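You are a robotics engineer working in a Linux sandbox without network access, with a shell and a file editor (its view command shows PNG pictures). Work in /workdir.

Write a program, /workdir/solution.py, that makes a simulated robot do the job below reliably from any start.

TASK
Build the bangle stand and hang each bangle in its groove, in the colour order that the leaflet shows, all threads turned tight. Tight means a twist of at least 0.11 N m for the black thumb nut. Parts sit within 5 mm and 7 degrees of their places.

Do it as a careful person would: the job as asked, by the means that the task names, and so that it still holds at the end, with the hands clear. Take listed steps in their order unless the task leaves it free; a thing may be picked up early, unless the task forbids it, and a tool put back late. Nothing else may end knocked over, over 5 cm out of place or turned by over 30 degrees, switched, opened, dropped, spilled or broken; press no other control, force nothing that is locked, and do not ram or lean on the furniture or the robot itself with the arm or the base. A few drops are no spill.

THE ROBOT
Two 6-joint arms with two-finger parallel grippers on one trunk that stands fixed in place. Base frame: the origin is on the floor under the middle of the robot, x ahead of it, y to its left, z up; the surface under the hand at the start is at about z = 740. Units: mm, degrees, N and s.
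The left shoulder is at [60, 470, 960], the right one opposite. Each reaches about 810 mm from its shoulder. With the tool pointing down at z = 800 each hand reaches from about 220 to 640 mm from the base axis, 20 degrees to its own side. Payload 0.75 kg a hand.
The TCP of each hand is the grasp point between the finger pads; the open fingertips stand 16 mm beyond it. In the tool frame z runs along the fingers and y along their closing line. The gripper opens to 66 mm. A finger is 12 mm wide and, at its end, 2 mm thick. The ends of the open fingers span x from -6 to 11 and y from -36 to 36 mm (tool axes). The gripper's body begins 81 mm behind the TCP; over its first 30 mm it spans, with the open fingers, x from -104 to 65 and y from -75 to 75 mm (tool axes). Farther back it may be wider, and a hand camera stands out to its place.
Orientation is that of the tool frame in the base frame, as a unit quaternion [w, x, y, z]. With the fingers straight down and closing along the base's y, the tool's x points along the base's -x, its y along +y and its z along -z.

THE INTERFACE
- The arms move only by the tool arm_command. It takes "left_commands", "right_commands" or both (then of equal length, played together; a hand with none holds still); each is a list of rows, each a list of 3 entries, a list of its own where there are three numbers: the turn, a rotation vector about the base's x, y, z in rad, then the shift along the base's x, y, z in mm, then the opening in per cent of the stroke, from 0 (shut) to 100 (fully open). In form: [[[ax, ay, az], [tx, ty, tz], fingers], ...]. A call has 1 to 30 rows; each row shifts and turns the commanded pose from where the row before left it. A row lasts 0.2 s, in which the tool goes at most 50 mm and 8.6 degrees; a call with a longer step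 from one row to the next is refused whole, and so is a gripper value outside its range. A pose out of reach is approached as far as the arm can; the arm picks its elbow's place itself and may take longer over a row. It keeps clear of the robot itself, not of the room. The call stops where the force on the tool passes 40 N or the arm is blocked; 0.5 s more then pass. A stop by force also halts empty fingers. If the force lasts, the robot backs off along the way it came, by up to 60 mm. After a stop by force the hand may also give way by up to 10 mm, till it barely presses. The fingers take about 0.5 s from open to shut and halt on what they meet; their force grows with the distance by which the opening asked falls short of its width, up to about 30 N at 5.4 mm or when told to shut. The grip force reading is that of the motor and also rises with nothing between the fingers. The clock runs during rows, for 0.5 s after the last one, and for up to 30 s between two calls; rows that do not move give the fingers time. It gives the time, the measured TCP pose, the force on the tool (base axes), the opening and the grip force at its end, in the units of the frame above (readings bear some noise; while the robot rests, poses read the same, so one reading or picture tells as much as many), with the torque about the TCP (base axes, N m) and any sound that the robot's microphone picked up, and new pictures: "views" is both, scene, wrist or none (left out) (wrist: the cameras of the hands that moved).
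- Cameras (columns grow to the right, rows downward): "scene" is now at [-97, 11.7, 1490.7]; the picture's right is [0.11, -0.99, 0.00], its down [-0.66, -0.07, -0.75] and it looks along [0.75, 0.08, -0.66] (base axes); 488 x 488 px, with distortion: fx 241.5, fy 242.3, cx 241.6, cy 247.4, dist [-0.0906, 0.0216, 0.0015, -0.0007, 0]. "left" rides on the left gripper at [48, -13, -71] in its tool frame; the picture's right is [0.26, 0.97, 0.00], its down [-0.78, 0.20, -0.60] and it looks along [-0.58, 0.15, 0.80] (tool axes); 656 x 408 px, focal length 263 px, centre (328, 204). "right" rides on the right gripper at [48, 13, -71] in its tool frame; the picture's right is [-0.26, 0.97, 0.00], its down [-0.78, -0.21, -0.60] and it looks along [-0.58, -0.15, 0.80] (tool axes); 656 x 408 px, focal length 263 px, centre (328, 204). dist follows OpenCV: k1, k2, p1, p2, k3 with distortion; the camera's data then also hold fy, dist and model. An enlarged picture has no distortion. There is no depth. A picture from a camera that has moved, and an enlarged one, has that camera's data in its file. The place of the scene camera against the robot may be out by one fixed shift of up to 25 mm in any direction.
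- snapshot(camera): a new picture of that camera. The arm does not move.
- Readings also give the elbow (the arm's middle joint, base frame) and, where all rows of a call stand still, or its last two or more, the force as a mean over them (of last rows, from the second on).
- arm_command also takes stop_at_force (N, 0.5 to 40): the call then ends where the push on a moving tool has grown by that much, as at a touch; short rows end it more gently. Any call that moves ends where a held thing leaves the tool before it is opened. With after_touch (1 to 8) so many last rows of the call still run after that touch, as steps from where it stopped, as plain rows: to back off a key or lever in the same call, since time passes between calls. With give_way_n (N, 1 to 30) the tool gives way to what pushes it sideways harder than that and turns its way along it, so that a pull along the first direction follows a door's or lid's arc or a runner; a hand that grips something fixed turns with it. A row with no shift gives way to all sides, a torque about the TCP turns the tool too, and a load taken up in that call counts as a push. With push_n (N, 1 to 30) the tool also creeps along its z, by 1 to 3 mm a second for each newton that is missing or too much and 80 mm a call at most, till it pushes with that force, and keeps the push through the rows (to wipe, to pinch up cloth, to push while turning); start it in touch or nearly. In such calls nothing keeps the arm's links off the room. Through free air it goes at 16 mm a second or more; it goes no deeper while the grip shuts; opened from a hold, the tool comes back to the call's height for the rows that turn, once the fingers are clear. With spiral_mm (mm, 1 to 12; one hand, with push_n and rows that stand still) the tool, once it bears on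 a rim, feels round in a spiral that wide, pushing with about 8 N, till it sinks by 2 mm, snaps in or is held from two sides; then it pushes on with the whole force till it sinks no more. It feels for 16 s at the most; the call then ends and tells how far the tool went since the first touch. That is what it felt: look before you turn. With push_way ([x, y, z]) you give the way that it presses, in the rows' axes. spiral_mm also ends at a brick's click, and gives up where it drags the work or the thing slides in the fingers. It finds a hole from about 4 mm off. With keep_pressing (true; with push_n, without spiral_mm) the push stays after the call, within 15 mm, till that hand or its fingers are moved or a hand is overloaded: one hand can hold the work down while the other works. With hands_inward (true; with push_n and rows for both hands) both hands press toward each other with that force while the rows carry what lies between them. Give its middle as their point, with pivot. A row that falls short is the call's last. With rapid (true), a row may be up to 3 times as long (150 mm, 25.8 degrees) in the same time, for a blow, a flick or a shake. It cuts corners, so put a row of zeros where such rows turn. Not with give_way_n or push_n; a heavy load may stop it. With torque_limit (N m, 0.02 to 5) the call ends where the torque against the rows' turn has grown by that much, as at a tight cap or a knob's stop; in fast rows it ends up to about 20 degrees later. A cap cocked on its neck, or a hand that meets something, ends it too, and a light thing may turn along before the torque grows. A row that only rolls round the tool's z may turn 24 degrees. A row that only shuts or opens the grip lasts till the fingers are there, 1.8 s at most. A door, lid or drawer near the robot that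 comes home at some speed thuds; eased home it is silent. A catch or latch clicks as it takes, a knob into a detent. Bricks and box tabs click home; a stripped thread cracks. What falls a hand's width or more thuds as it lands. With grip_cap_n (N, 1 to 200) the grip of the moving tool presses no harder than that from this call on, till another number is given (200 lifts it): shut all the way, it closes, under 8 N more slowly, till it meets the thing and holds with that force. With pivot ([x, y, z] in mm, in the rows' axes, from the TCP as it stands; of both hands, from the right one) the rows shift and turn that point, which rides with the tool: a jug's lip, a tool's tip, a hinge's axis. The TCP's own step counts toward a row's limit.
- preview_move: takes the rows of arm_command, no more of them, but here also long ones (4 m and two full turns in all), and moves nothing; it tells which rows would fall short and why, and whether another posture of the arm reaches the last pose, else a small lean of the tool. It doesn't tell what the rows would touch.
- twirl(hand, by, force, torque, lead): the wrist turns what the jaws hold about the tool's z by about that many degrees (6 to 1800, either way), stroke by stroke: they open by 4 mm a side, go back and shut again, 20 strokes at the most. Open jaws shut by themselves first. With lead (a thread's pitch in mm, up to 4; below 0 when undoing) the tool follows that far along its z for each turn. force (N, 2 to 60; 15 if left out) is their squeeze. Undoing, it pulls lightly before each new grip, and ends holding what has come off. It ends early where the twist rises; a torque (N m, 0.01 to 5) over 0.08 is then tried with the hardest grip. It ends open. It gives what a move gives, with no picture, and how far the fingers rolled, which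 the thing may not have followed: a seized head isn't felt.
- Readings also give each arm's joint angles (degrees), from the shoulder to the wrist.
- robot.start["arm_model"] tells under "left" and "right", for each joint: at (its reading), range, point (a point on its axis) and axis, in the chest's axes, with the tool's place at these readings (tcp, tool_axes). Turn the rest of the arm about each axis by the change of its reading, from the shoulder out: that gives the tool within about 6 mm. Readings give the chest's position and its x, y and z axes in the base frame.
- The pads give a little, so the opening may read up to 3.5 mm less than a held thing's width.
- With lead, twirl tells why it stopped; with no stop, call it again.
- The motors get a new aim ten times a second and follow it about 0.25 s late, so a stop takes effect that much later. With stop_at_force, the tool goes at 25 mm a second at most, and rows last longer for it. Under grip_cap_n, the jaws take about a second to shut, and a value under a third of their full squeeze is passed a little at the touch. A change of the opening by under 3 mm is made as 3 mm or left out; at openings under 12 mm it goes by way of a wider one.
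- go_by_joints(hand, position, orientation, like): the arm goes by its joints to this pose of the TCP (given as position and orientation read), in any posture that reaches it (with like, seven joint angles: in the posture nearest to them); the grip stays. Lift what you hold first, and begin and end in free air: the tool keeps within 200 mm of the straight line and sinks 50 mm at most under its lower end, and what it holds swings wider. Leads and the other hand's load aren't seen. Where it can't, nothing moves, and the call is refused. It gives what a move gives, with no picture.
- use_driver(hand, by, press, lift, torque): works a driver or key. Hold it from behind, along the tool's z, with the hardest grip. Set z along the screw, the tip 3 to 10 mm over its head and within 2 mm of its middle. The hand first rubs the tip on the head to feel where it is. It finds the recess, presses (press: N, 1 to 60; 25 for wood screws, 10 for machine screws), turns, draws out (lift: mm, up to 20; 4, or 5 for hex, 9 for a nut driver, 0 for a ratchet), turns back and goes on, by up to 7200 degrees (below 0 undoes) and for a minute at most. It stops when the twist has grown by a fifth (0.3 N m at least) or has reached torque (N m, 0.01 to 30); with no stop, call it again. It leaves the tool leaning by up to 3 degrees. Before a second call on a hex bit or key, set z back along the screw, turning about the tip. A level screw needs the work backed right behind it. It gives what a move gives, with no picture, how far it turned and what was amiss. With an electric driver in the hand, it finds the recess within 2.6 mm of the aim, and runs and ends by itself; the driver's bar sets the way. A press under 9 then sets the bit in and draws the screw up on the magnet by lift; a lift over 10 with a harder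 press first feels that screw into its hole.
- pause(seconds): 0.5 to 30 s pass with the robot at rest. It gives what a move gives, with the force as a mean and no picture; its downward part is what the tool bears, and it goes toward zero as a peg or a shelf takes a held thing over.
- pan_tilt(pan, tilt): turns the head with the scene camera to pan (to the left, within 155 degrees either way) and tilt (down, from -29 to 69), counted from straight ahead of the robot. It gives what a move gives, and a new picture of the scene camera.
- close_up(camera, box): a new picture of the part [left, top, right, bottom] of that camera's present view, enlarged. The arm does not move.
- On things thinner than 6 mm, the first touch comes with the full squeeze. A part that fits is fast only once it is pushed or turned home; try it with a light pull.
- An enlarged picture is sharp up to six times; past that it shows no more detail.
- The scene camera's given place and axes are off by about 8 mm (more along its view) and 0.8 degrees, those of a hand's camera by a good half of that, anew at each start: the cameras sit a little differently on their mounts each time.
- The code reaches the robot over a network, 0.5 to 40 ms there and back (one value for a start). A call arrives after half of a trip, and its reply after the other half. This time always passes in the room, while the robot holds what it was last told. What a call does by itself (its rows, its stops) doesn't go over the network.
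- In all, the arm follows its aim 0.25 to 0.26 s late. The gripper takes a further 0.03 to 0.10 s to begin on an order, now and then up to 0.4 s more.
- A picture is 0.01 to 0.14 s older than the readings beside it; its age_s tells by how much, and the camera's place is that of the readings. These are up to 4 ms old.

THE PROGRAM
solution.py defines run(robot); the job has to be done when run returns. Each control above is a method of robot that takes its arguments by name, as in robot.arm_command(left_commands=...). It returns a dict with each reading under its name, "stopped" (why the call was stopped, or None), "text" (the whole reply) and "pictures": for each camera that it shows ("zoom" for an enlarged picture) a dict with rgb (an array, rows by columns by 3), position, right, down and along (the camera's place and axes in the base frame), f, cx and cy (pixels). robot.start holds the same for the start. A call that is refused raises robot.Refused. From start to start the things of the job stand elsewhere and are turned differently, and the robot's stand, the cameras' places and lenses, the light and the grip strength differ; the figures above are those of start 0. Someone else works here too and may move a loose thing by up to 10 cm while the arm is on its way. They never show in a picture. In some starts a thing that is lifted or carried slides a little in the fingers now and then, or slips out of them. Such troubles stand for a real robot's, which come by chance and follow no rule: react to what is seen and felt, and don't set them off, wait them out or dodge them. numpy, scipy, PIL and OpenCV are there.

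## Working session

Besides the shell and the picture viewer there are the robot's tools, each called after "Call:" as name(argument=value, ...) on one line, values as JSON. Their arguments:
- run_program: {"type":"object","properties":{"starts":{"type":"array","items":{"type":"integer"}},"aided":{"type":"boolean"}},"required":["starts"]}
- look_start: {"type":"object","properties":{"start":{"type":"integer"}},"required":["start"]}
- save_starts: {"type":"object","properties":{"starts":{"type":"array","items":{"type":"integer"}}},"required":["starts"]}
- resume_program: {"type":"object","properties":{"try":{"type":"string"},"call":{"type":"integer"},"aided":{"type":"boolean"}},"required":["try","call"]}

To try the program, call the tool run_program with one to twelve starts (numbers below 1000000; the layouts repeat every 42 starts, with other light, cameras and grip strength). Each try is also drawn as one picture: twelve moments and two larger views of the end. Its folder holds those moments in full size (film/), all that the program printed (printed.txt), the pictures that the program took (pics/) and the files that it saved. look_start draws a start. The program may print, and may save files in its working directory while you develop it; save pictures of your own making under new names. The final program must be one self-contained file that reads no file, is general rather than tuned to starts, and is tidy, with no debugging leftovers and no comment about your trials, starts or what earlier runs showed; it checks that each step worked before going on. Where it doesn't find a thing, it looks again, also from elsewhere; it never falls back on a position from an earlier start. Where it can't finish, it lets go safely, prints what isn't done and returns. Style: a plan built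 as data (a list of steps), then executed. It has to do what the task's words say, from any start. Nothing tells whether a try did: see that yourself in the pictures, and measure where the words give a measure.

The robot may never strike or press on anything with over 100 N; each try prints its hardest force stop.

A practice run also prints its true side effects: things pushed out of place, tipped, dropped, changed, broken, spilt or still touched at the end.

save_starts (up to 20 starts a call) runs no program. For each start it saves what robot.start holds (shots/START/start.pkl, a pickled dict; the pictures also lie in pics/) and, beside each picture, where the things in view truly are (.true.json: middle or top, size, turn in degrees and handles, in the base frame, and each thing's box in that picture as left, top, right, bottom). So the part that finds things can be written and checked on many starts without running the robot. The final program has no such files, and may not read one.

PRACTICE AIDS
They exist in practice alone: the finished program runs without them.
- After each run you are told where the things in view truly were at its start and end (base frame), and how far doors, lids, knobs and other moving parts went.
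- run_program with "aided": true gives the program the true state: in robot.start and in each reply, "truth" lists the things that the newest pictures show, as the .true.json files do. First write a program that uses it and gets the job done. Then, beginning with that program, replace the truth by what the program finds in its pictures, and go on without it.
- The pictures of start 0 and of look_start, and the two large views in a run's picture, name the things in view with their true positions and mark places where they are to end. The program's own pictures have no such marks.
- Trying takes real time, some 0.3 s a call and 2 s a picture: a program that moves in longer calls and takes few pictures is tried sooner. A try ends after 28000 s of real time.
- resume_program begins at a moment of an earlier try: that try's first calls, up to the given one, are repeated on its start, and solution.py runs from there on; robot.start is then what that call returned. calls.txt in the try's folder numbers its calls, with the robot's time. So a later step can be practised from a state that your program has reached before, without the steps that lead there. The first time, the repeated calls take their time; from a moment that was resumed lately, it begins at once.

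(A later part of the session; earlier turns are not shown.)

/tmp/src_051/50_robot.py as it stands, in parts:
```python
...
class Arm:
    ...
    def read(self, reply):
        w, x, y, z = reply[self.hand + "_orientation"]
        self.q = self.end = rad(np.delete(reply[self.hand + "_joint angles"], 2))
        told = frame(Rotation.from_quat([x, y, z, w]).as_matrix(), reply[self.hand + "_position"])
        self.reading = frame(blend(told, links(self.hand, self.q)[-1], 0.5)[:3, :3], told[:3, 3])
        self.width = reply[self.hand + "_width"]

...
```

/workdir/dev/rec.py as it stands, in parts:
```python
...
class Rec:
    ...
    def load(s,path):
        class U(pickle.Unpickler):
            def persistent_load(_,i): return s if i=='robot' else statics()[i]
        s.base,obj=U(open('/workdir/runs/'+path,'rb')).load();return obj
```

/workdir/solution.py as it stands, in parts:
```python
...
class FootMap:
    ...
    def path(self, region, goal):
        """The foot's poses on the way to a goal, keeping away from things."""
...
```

Call:
run_program(starts=[506,508,509,513,515,517,520])

```text
start 506: the program ran to its end; ended at 1230 s after 1118 calls; force stops 0; side effects: none; picture: runs/053_start506/film.png
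truly, at the start (base frame, mm): bangle stand foot middle [474.0, -80.0, 752.0], turned 172.0 degrees; price sign middle [558.0, -438.0, 772.0], turned -89.0 degrees; short post middle [545.0, 147.0, 801.0], turned -90.0 degrees; long velvet roll middle [300.0, 168.0, 760.0], turned 86.0 degrees; red bangle middle [465.0, -378.0, 777.0], turned -89.0 degrees; orange bangle middle [371.0, -296.0, 777.0], turned -89.0 degrees; yellow bangle middle [375.0, -464.0, 777.0], turned -89.0 degrees; green bangle middle [466.0, -420.0, 777.0], turned -89.0 degrees; middling post middle [545.0, 283.0, 826.0], turned -90.0 degrees; long velvet roll middle [377.0, 205.0, 764.0], turned -87.0 degrees; teal bangle middle [373.0, -380.0, 777.0], turned -89.0 degrees; blue bangle middle [463.0, -294.0, 777.0], turned -89.0 degrees; purple bangle middle [467.0, -462.0, 777.0], turned -89.0 degrees; pink bangle middle [372.0, -338.0, 777.0], turned -89.0 degrees; tall post middle [545.0, 215.0, 851.0], turned -90.0 degrees; short velvet roll middle [464.0, 191.0, 764.0], turned 103.0 degrees
truly, at the end (base frame, mm): bangle stand foot middle [382.0, -108.0, 752.0], turned 119.0 degrees; price sign middle [474.0, -58.0, 777.0], turned 119.0 degrees; short post middle [439.0, -76.0, 797.0], turned -152.0 degrees; long velvet roll middle [369.0, -115.0, 870.0], turned -62.0 degrees; red bangle middle [476.0, -147.0, 807.0], turned -61.0 degrees; orange bangle middle [459.0, -114.0, 807.0], turned 119.0 degrees; yellow bangle middle [420.0, -40.0, 806.0], turned -62.0 degrees; green bangle middle [402.0, -5.0, 807.0], turned -63.0 degrees; middling post middle [369.0, -115.0, 822.0], turned -151.0 degrees; long velvet roll middle [439.0, -76.0, 820.0], turned -63.0 degrees; teal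 bangle middle [406.0, -185.0, 857.0], turned -61.0 degrees; blue bangle middle [388.0, -151.0, 856.0], turned -61.0 degrees; purple bangle middle [350.0, -79.0, 856.0], turned -60.0 degrees; pink bangle middle [331.0, -44.0, 857.0], turned -62.0 degrees; tall post middle [299.0, -153.0, 847.0], turned -151.0 degrees; short velvet roll middle [299.0, -153.0, 920.0], turned 118.0 degrees
Trying to put the low nut in its place: the right arm has no clear way to [ 367. -229.  805.]
The stand is built and the bangles hang.

start 508: the program ran to its end; ended at 1403 s after 1116 calls; force stops 0; side effects: none; picture: runs/053_start508/film.png
truly, at the start (base frame, mm): bangle stand foot middle [499.0, 81.0, 752.0], turned 75.0 degrees; price sign middle [585.0, -282.0, 772.0], turned -88.0 degrees; short post middle [561.0, 287.0, 801.0], turned -106.0 degrees; long velvet roll middle [365.0, 388.0, 764.0], turned -110.0 degrees; red bangle middle [492.0, -223.0, 777.0], turned -88.0 degrees; orange bangle middle [397.0, -143.0, 777.0], turned -88.0 degrees; yellow bangle middle [403.0, -311.0, 777.0], turned -88.0 degrees; green bangle middle [493.0, -265.0, 777.0], turned -88.0 degrees; middling post middle [598.0, 419.0, 826.0], turned -106.0 degrees; long velvet roll middle [599.0, 475.0, 760.0], turned 164.0 degrees; teal bangle middle [400.0, -227.0, 777.0], turned -88.0 degrees; blue bangle middle [489.0, -139.0, 777.0], turned -88.0 degrees; purple bangle middle [495.0, -307.0, 777.0], turned -88.0 degrees; pink bangle middle [398.0, -185.0, 777.0], turned -88.0 degrees; tall post middle [579.0, 353.0, 851.0], turned -106.0 degrees; short velvet roll middle [468.0, 322.0, 764.0], turned 92.0 degrees
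truly, at the end (base frame, mm): bangle stand foot middle [402.0, 49.0, 752.0], turned -10.0 degrees; price sign middle [383.0, -54.0, 777.0], turned -10.0 degrees; short post middle [391.0, -15.0, 797.0], turned 169.0 degrees; long velvet roll middle [391.0, -15.0, 820.0], turned -12.0 degrees; red bangle middle [311.0, 3.0, 807.0], turned -12.0 degrees; orange bangle middle [349.0, -5.0, 807.0], turned -13.0 degrees; yellow bangle middle [433.0, -24.0, 807.0], turned -14.0 degrees; green bangle middle [470.0, -32.0, 807.0], turned -13.0 degrees; middling post middle [405.0, 64.0, 822.0], turned 170.0 degrees; long velvet roll middle [405.0, 64.0, 870.0], turned 169.0 degrees; teal bangle middle [326.0, 79.0, 857.0], turned -10.0 degrees; blue bangle middle [362.0, 72.0, 857.0], turned -9.0 degrees; purple bangle middle [447.0, 56.0, 857.0], turned 169.0 degrees; pink bangle middle [485.0, 49.0, 856.0], turned 170.0 degrees; tall post middle [420.0, 143.0, 847.0], turned -100.0 degrees; short velvet roll middle [419.0, 143.0, 920.0], turned 170.0 degrees
The stand is built and the bangles hang.

start 509: the program ran to its end; ended at 1135 s after 1018 calls; force stops 0; side effects: none; picture: runs/053_start509/film.png
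truly, at the start (base frame, mm): bangle stand foot middle [446.0, 50.0, 752.0], turned 114.0 degrees; price sign middle [543.0, -306.0, 772.0], turned -95.0 degrees; short post middle [538.0, 242.0, 801.0], turned -90.0 degrees; long velvet roll middle [310.0, 300.0, 764.0], turned 81.0 degrees; red bangle middle [457.0, -237.0, 777.0], turned -95.0 degrees; orange bangle middle [372.0, -146.0, 777.0], turned -95.0 degrees; yellow bangle middle [358.0, -313.0, 777.0], turned -95.0 degrees; green bangle middle [454.0, -279.0, 777.0], turned -95.0 degrees; middling post middle [539.0, 378.0, 826.0], turned -90.0 degrees; long velvet roll middle [402.0, 311.0, 764.0], turned -90.0 degrees; teal bangle middle [365.0, -229.0, 777.0], turned -95.0 degrees; blue bangle middle [464.0, -153.0, 777.0], turned -95.0 degrees; purple bangle middle [450.0, -321.0, 777.0], turned -95.0 degrees; pink bangle middle [369.0, -187.0, 777.0], turned -95.0 degrees; tall post middle [538.0, 310.0, 851.0], turned -90.0 degrees; short velvet roll middle [464.0, 310.0, 764.0], turned -90.0 degrees
truly, at the end (base frame, mm): bangle stand foot middle [382.0, 32.0, 752.0], turned -8.0 degrees; price sign middle [368.0, -72.0, 777.0], turned -8.0 degrees; short post middle [373.0, -33.0, 797.0], turned -98.0 degrees; long velvet roll middle [373.0, -33.0, 820.0], turned -9.0 degrees; red bangle middle [293.0, -21.0, 807.0], turned -8.0 degrees; orange bangle middle [331.0, -27.0, 807.0], turned -8.0 degrees; yellow bangle middle [416.0, -39.0, 807.0], turned -10.0 degrees; green bangle middle [453.0, -45.0, 807.0], turned -9.0 degrees; middling post middle [385.0, 46.0, 822.0], turned -9.0 degrees; long velvet roll middle [385.0, 46.0, 870.0], turned -9.0 degrees; teal bangle middle [306.0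, 59.0, 857.0], turned -6.0 degrees; blue bangle middle [345.0, 53.0, 857.0], turned -10.0 degrees; purple bangle middle [428.0, 39.0, 857.0], turned -10.0 degrees; pink bangle middle [465.0, 33.0, 857.0], turned -11.0 degrees; tall post middle [396.0, 126.0, 847.0], turned -98.0 degrees; short velvet roll middle [396.0, 126.0, 920.0], turned -8.0 degrees
The stand is built and the bangles hang.

start 513: the program ran to its end; ended at 1232 s after 1096 calls; force stops 0; side effects: none; picture: runs/053_start513/film.png
truly, at the start (base frame, mm): bangle stand foot middle [504.0, 9.0, 752.0], turned -88.0 degrees; price sign middle [593.0, -349.0, 772.0], turned -92.0 degrees; short post middle [601.0, 245.0, 801.0], turned -100.0 degrees; long velvet roll middle [418.0, 348.0, 764.0], turned -100.0 degrees; red bangle middle [504.0, -283.0, 777.0], turned -92.0 degrees; orange bangle middle [415.0, -196.0, 777.0], turned -92.0 degrees; yellow bangle middle [409.0, -364.0, 777.0], turned -92.0 degrees; green bangle middle [503.0, -325.0, 777.0], turned -92.0 degrees; middling post middle [625.0, 379.0, 826.0], turned -100.0 degrees; long velvet roll middle [479.0, 336.0, 764.0], turned -100.0 degrees; teal bangle middle [412.0, -280.0, 777.0], turned -92.0 degrees; blue bangle middle [507.0, -199.0, 777.0], turned -92.0 degrees; purple bangle middle [501.0, -367.0, 777.0], turned -92.0 degrees; pink bangle middle [414.0, -238.0, 777.0], turned -92.0 degrees; tall post middle [613.0, 312.0, 851.0], turned -100.0 degrees; short velvet roll middle [513.0, 240.0, 764.0], turned 82.0 degrees
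truly, at the end (base frame, mm): bangle stand foot middle [406.0, 40.0, 752.0], turned -20.0 degrees; price sign middle [370.0, -58.0, 777.0], turned -20.0 degrees; short post middle [384.0, -21.0, 797.0], turned -111.0 degrees; long velvet roll middle [384.0, -21.0, 820.0], turned -22.0 degrees; red bangle middle [308.0, 10.0, 807.0], turned -23.0 degrees; orange bangle middle [343.0, -4.0, 807.0], turned -21.0 degrees; yellow bangle middle [424.0, -37.0, 807.0], turned -23.0 degrees; green bangle middle [458.0, -51.0, 807.0], turned -22.0 degrees; middling post middle [411.0, 55.0, 822.0], turned -110.0 degrees; long velvet roll middle [411.0, 54.0, 870.0], turned 160.0 degrees; teal bangle middle [336.0, 82.0, 857.0], turned -19.0 degrees; blue bangle middle [371.0, 69.0, 857.0], turned -18.0 degrees; purple bangle middle [454.0, 39.0, 857.0], turned -21.0 degrees; pink bangle middle [489.0, 26.0, 857.0], turned -20.0 degrees; tall post middle [439.0, 130.0, 847.0], turned -110.0 degrees; short velvet roll middle [438.0, 130.0, 920.0], turned 160.0 degrees
The stand is built and the bangles hang.

start 515: the program ran to its end; ended at 1441 s after 1280 calls; force stops 0; side effects: none; picture: runs/053_start515/film.png
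truly, at the start (base frame, mm): bangle stand foot middle [560.0, -19.0, 752.0], turned -102.0 degrees; price sign middle [654.0, -323.0, 772.0], turned -93.0 degrees; short post middle [639.0, 247.0, 801.0], turned -98.0 degrees; long velvet roll middle [451.0, 331.0, 764.0], turned -98.0 degrees; red bangle middle [566.0, -257.0, 777.0], turned -93.0 degrees; orange bangle middle [479.0, -168.0, 777.0], turned -93.0 degrees; yellow bangle middle [470.0, -336.0, 777.0], turned -93.0 degrees; green bangle middle [564.0, -299.0, 777.0], turned -93.0 degrees; middling post middle [656.0, 382.0, 826.0], turned -98.0 degrees; long velvet roll middle [513.0, 332.0, 764.0], turned -98.0 degrees; teal bangle middle [474.0, -252.0, 777.0], turned -93.0 degrees; blue bangle middle [571.0, -173.0, 777.0], turned -93.0 degrees; purple bangle middle [562.0, -341.0, 777.0], turned -93.0 degrees; pink bangle middle [476.0, -210.0, 777.0], turned -93.0 degrees; tall post middle [648.0, 314.0, 851.0], turned -98.0 degrees; short velvet roll middle [584.0, 291.0, 764.0], turned 67.0 degrees
truly, at the end (base frame, mm): bangle stand foot middle [422.0, 19.0, 752.0], turned -5.0 degrees; price sign middle [413.0, -85.0, 777.0], turned -5.0 degrees; short post middle [417.0, -46.0, 797.0], turned 174.0 degrees; long velvet roll middle [416.0, -45.0, 820.0], turned -6.0 degrees; red bangle middle [336.0, -37.0, 807.0], turned 173.0 degrees; orange bangle middle [374.0, -41.0, 807.0], turned -6.0 degrees; yellow bangle middle [459.0, -50.0, 807.0], turned -7.0 degrees; green bangle middle [499.0, -54.0, 807.0], turned -7.0 degrees; middling post middle [423.0, 34.0, 822.0], turned -95.0 degrees; long velvet roll middle [423.0, 34.0, 870.0], turned 176.0 degrees; teal bangle middle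 [343.0, 40.0, 857.0], turned -5.0 degrees; blue bangle middle [381.0, 37.0, 857.0], turned -2.0 degrees; purple bangle middle [467.0, 31.0, 857.0], turned 176.0 degrees; pink bangle middle [505.0, 28.0, 857.0], turned 176.0 degrees; tall post middle [430.0, 114.0, 847.0], turned -94.0 degrees; short velvet roll middle [430.0, 114.0, 920.0], turned -4.0 degrees
Trying to put the middle roll in its place: the left arm was stopped: stopped in row 7 (left hand): the held thing left the tool; the commanded pose is now the measured one
Trying to put the top nut in its place: the nut is no longer where it was
Trying to put the red bangle in its place: the right arm was stopped: stopped in row 13 (right hand): the held thing left the tool; the commanded pose is now the measured one
Trying to put the red bangle in its place: the right arm was stopped: stopped in row 28 (right hand): the held thing left the tool; the commanded pose is now the measured one
The stand is built and the bangles hang.

start 517: the program ran to its end; ended at 1228 s after 1052 calls; force stops 0; side effects: none; picture: runs/053_start517/film.png
truly, at the start (base frame, mm): bangle stand foot middle [466.0, 51.0, 752.0], turned 86.0 degrees; price sign middle [545.0, -327.0, 772.0], turned -90.0 degrees; short post middle [545.0, 241.0, 801.0], turned -96.0 degrees; long velvet roll middle [318.0, 271.0, 764.0], turned 89.0 degrees; red bangle middle [454.0, -265.0, 777.0], turned -90.0 degrees; orange bangle middle [361.0, -181.0, 777.0], turned -90.0 degrees; yellow bangle middle [362.0, -349.0, 777.0], turned -90.0 degrees; green bangle middle [454.0, -307.0, 777.0], turned -90.0 degrees; middling post middle [559.0, 376.0, 826.0], turned -96.0 degrees; long velvet roll middle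 [417.0, 323.0, 764.0], turned -96.0 degrees; teal bangle middle [362.0, -265.0, 777.0], turned -90.0 degrees; blue bangle middle [453.0, -181.0, 777.0], turned -90.0 degrees; purple bangle middle [454.0, -349.0, 777.0], turned -90.0 degrees; pink bangle middle [362.0, -223.0, 777.0], turned -90.0 degrees; tall post middle [552.0, 308.0, 851.0], turned -96.0 degrees; short velvet roll middle [489.0, 360.0, 764.0], turned 85.0 degrees
truly, at the end (base frame, mm): bangle stand foot middle [386.0, 29.0, 752.0], turned -35.0 degrees; price sign middle [326.0, -57.0, 777.0], turned -36.0 degrees; short post middle [349.0, -24.0, 797.0], turned 145.0 degrees; long velvet roll middle [349.0, -24.0, 820.0], turned -36.0 degrees; red bangle middle [283.0, 23.0, 807.0], turned -35.0 degrees; orange bangle middle [316.0, -1.0, 806.0], turned -37.0 degrees; yellow bangle middle [382.0, -48.0, 807.0], turned -35.0 degrees; green bangle middle [414.0, -72.0, 807.0], turned -36.0 degrees; middling post middle [395.0, 41.0, 822.0], turned -126.0 degrees; long velvet roll middle [395.0, 41.0, 870.0], turned -36.0 degrees; teal bangle middle [330.0, 88.0, 857.0], turned -35.0 degrees; blue bangle middle [361.0, 66.0, 857.0], turned -34.0 degrees; purple bangle middle [430.0, 16.0, 857.0], turned -36.0 degrees; pink bangle middle [461.0, -7.0, 857.0], turned -36.0 degrees; tall post middle [441.0, 106.0, 847.0], turned -125.0 degrees; short velvet roll middle [442.0, 106.0, 920.0], turned 145.0 degrees
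The stand is built and the bangles hang.

start 520: the program ran to its end; ended at 1099 s after 1036 calls; force stops 0; side effects: none; picture: runs/053_start520/film.png
truly, at the start (base frame, mm): bangle stand foot middle [428.0, 78.0, 752.0], turned 16.0 degrees; price sign middle [495.0, -277.0, 772.0], turned -90.0 degrees; short post middle [519.0, 296.0, 801.0], turned -91.0 degrees; long velvet roll middle [281.0, 397.0, 762.0], turned 90.0 degrees; red bangle middle [403.0, -215.0, 777.0], turned -90.0 degrees; orange bangle middle [311.0, -131.0, 777.0], turned -90.0 degrees; yellow bangle middle [312.0, -299.0, 777.0], turned -90.0 degrees; green bangle middle [404.0, -257.0, 777.0], turned -90.0 degrees; middling post middle [520.0, 432.0, 826.0], turned -91.0 degrees; long velvet roll middle [384.0, 366.0, 764.0], turned -91.0 degrees; teal bangle middle [311.0, -215.0, 777.0], turned -90.0 degrees; blue bangle middle [403.0, -131.0, 777.0], turned -90.0 degrees; purple bangle middle [404.0, -299.0, 777.0], turned -90.0 degrees; pink bangle middle [311.0, -173.0, 777.0], turned -90.0 degrees; tall post middle [520.0, 364.0, 851.0], turned -91.0 degrees; short velvet roll middle [440.0, 397.0, 764.0], turned 80.0 degrees
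truly, at the end (base frame, mm): bangle stand foot middle [403.0, 54.0, 752.0], turned -38.0 degrees; price sign middle [339.0, -29.0, 777.0], turned -38.0 degrees; short post middle [363.0, 3.0, 797.0], turned 51.0 degrees; long velvet roll middle [412.0, 66.0, 870.0], turned 142.0 degrees; red bangle middle [300.0, 55.0, 807.0], turned -37.0 degrees; orange bangle middle [330.0, 30.0, 807.0], turned -39.0 degrees; yellow bangle middle [396.0, -24.0, 807.0], turned -40.0 degrees; green bangle middle [426.0, -49.0, 807.0], turned -40.0 degrees; middling post middle [412.0, 66.0, 822.0], turned -128.0 degrees; long velvet roll middle [363.0, 3.0, 820.0], turned 141.0 degrees; teal bangle middle [349.0, 116.0, 857.0], turned -41.0 degrees; blue bangle middle [378.0, 92.0, 857.0], turned -38.0 degrees; purple bangle middle [445.0, 39.0, 857.0], turned -39.0 degrees; pink bangle middle [474.0, 16.0, 857.0], turned -38.0 degrees; tall post middle [461.0, 129.0, 847.0], turned 142.0 degrees; short velvet roll middle [461.0, 129.0, 920.0], turned -38.0 degrees
Trying to put the top roll in its place: the left arm was stopped: stopped in row 6 (left hand): the held thing left the tool; the commanded pose is now the measured one
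The stand is built and the bangles hang.
```

```bash
cd /workdir; cmp solution.py runs/053_start520/solution.py && cmp solution.py runs/051_start502/solution.py && echo same
cat > /tmp/ends2.py <<'E'
import glob,json,cv2,numpy as np,os
ds=['051_start%d'%s for s in (463,468,470,474,477,484,489,495,498,502)]+['053_start%d'%s for s in (506,508,509,513,515,517,520)]
def last(d):
    fs=sorted(glob.glob('/workdir/runs/'+d+'/pics/*_zoom.png'),key=lambda f:int(os.path.basename(f).split('_')[0]))[-90:]
    H=[f for f in fs if json.load(open(f[:-4]+'.json'))['position'][2]>1300]
    W=[f for f in fs if f not in H]
    k=[i for i,f in enumerate(fs) if f in H and 0<i<len(fs)-1 and fs[i-1] in W and fs[i+1] in W][-10:]
    im=cv2.imread(fs[k[5]] if len(k)>5 else H[-1]);im=cv2.resize(im,(400,400));cv2.putText(im,d[-3:],(5,25),0,.8,(0,0,255),2);return im
for name,part in (('m',ds[7:]),('m2',ds[:7])):
    ims=[last(d) for d in part]
    while len(ims)%4: ims.append(ims[0]*0)
    cv2.imwrite(f'/tmp/{name}.png',np.vstack([np.hstack(ims[i:i+4]) for i in range(0,len(ims),4)]))
E
python /tmp/ends2.py; grep -n "def tighten" -A32 solution.py; grep -n "open(\|np.load\|pickle\|imwrite\|truth" solution.py
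```

```text
same
2731:def tighten(bench, name):
2732-    """Run a nut down in strokes till it resists, turn on till the fingers slip on it, and try its twist again."""
2733-    mount(bench, name)
2734-    nut = bench.mounted(name)
2735-    arm, tilt, yaws = turning_range(bench, nut)
2736-    bench.watch(bench.other(arm))
2737-    arm.opening = NUT_OPENING
2738-    bench.travel(arm, pinch(nut.pose[:3, 3], yaws[0], tilt, NUT_DEPTH) @ shift(z=-24))
2739-    turns, forced, tight = np.inf, False, False
2740-    for _ in range(int(THREAD * 360 / np.ptp(yaws)) + 8):
2741-        if turns > 2:
2742-            bench.locate_foot()
2743-            drift, turns = bench.inspect(arm, name), 0.0
2744-            left = put(inv(bench.target(name)), nut.pose[:3, 3])[2]
2745-            if tight and left < 1:
2746-                return let_go(arm, NUT_OPENING, 30)
2747-            if left < -4.5:     # only a nut that is upside down sinks so far, and the thread does not catch it
2748-                nut.pose = nut.pose @ turned(x=180)
2749-                break
2750-            if tight or not on_stud(bench, name):
2751-                break
2752-            # The post wobbles in its hole, so the hand aims at the middle of that play.
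2753-            seat = put(drift, np.r_[put(bench.foot.pose, on_foot(name)[:3, 3])[:2], bench.target(name)[2, 3]])
2754-        heights = np.clip(left - turns - (yaws[0] - yaws) / 360, 0, STUD)
2755-        tools = [pinch(seat + height * EZ, yaw, tilt, NUT_DEPTH) for height, yaw in zip(heights, yaws)]
2756-        share, resisted = stroke(arm, tools, torque_limit=TIGHT)
2757-        tight, forced = forced and resisted and share * np.ptp(yaws) < 65, resisted
2758-        if forced and not tight:
2759-            stroke(arm, tools[:3])
2760-        turns += np.inf if tight or not share and not resisted else share * np.ptp(yaws) / 360
2761-    let_go(arm, NUT_OPENING, 30)
2762-    raise Trouble(f"the {name} does not run down tight")
2763-
```

View /tmp/m.png

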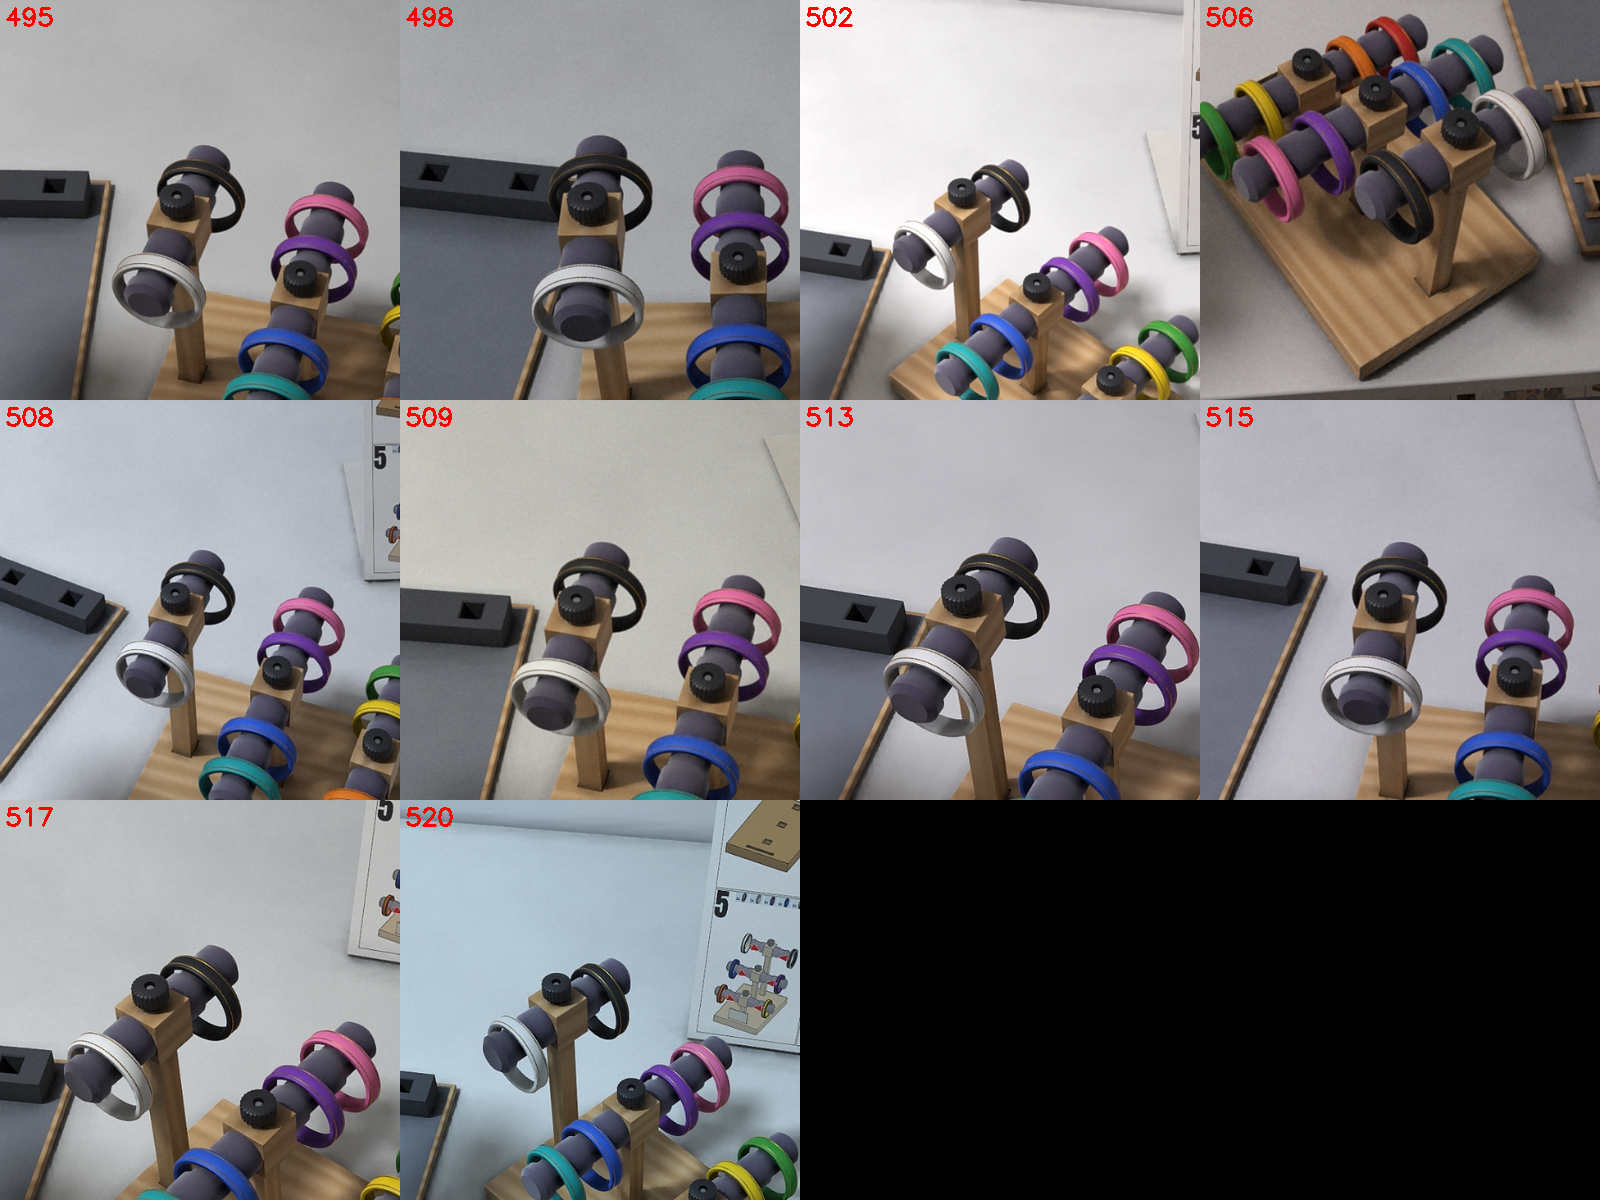

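View /tmp/m2.png

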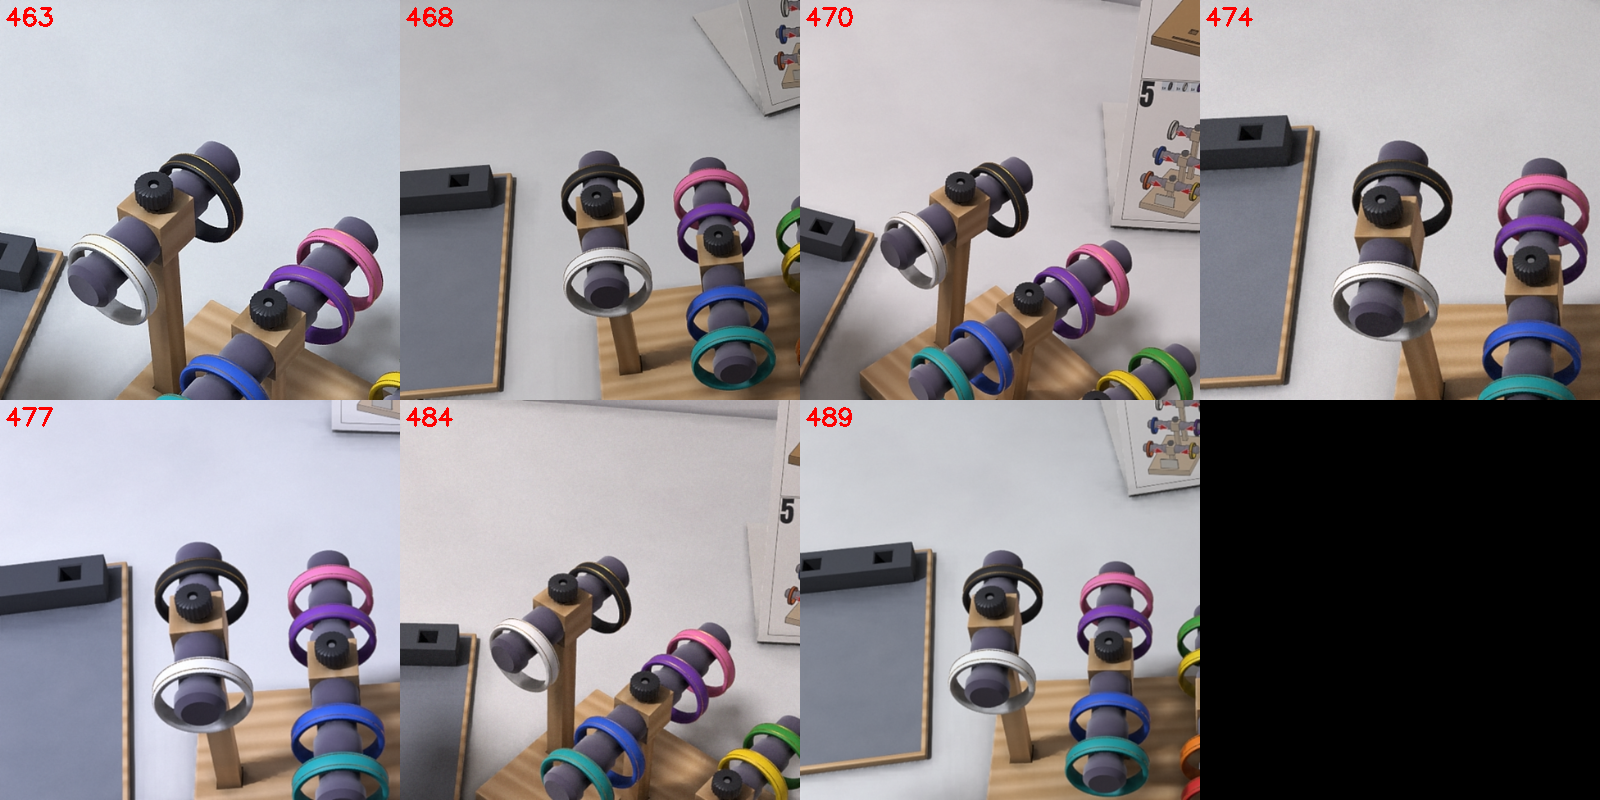

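```bash
cd /workdir; python - <<'E'
import re,solution
names=[n for n in solution.PLACES if n.endswith('bangle')];print(names)
i=[k for k,n in enumerate(names) if 'orange' in n][0]
s=open('/tmp/ends2.py').read().replace('k[5]','k[%d]'%i).replace("(('m',ds[7:]),('m2',ds[:7]))","(('m3',ds[7:]),)")
exec(s)
E
```

```text
['orange bangle', 'yellow bangle', 'blue bangle', 'purple bangle', 'white bangle', 'black bangle', 'red bangle', 'green bangle', 'teal bangle', 'pink bangle']
```

View /tmp/m3.png

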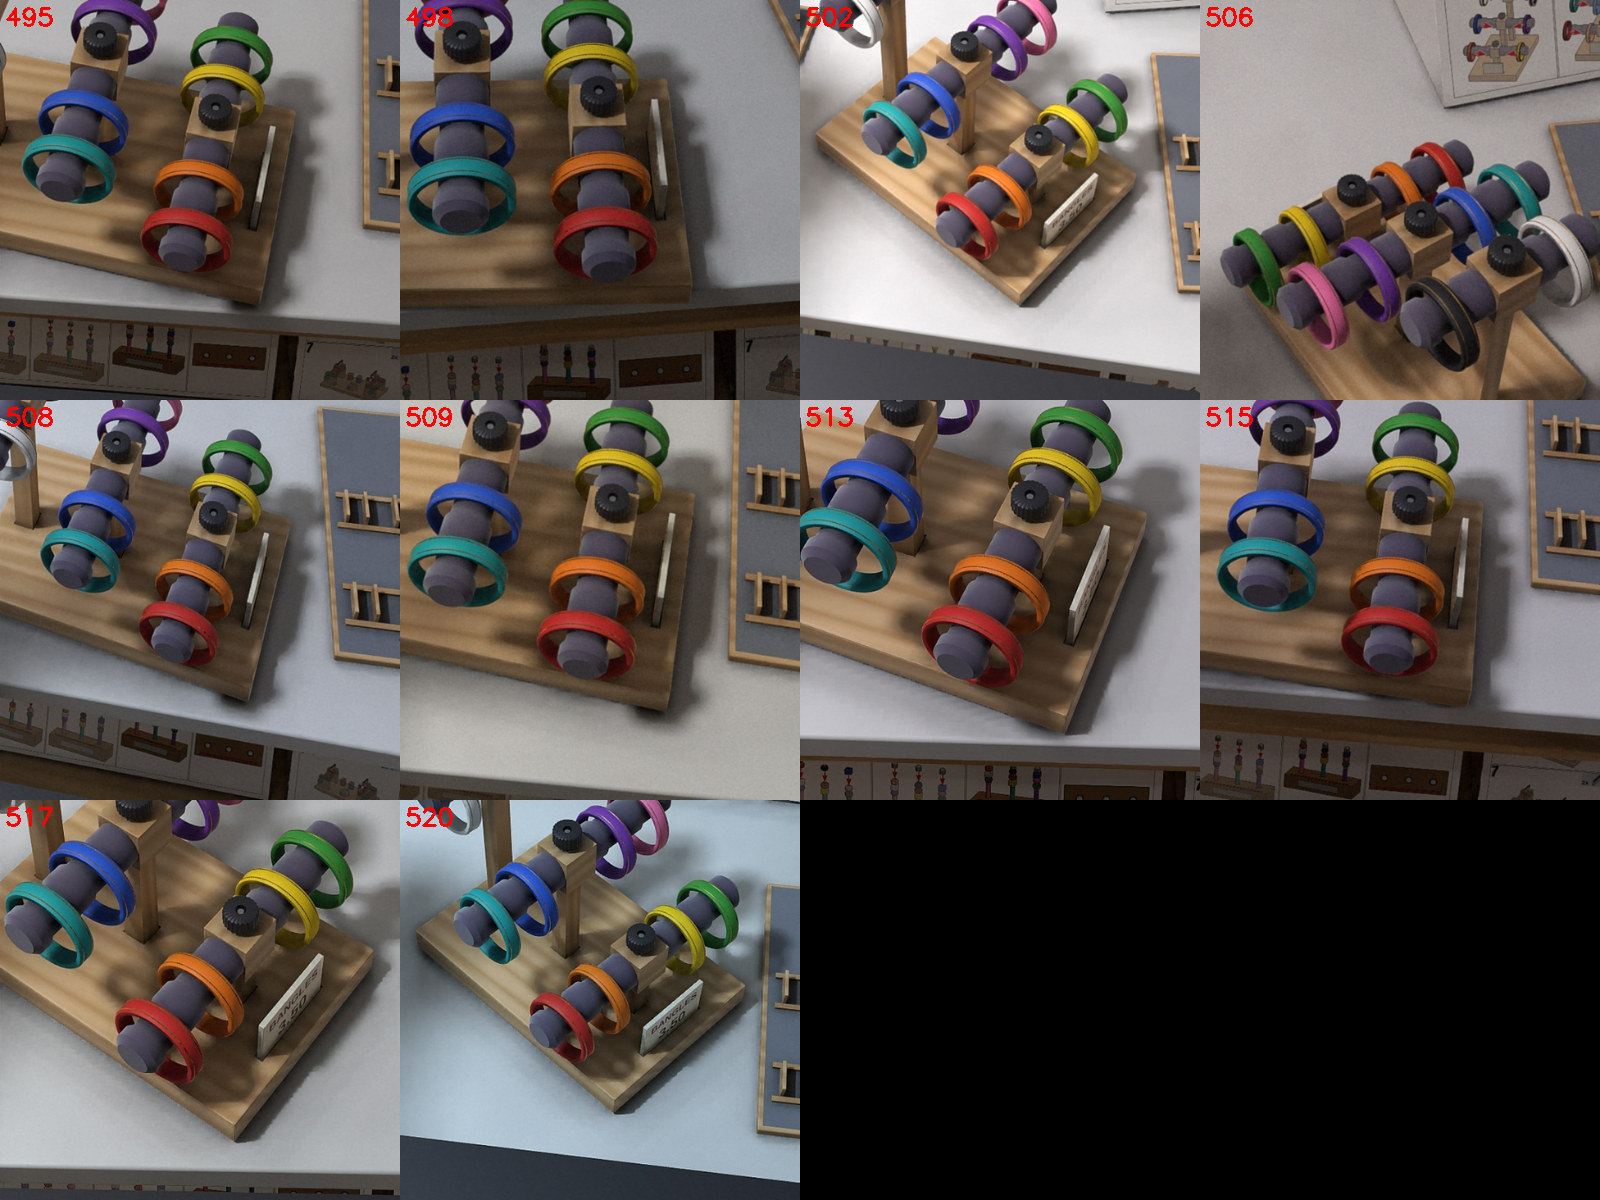

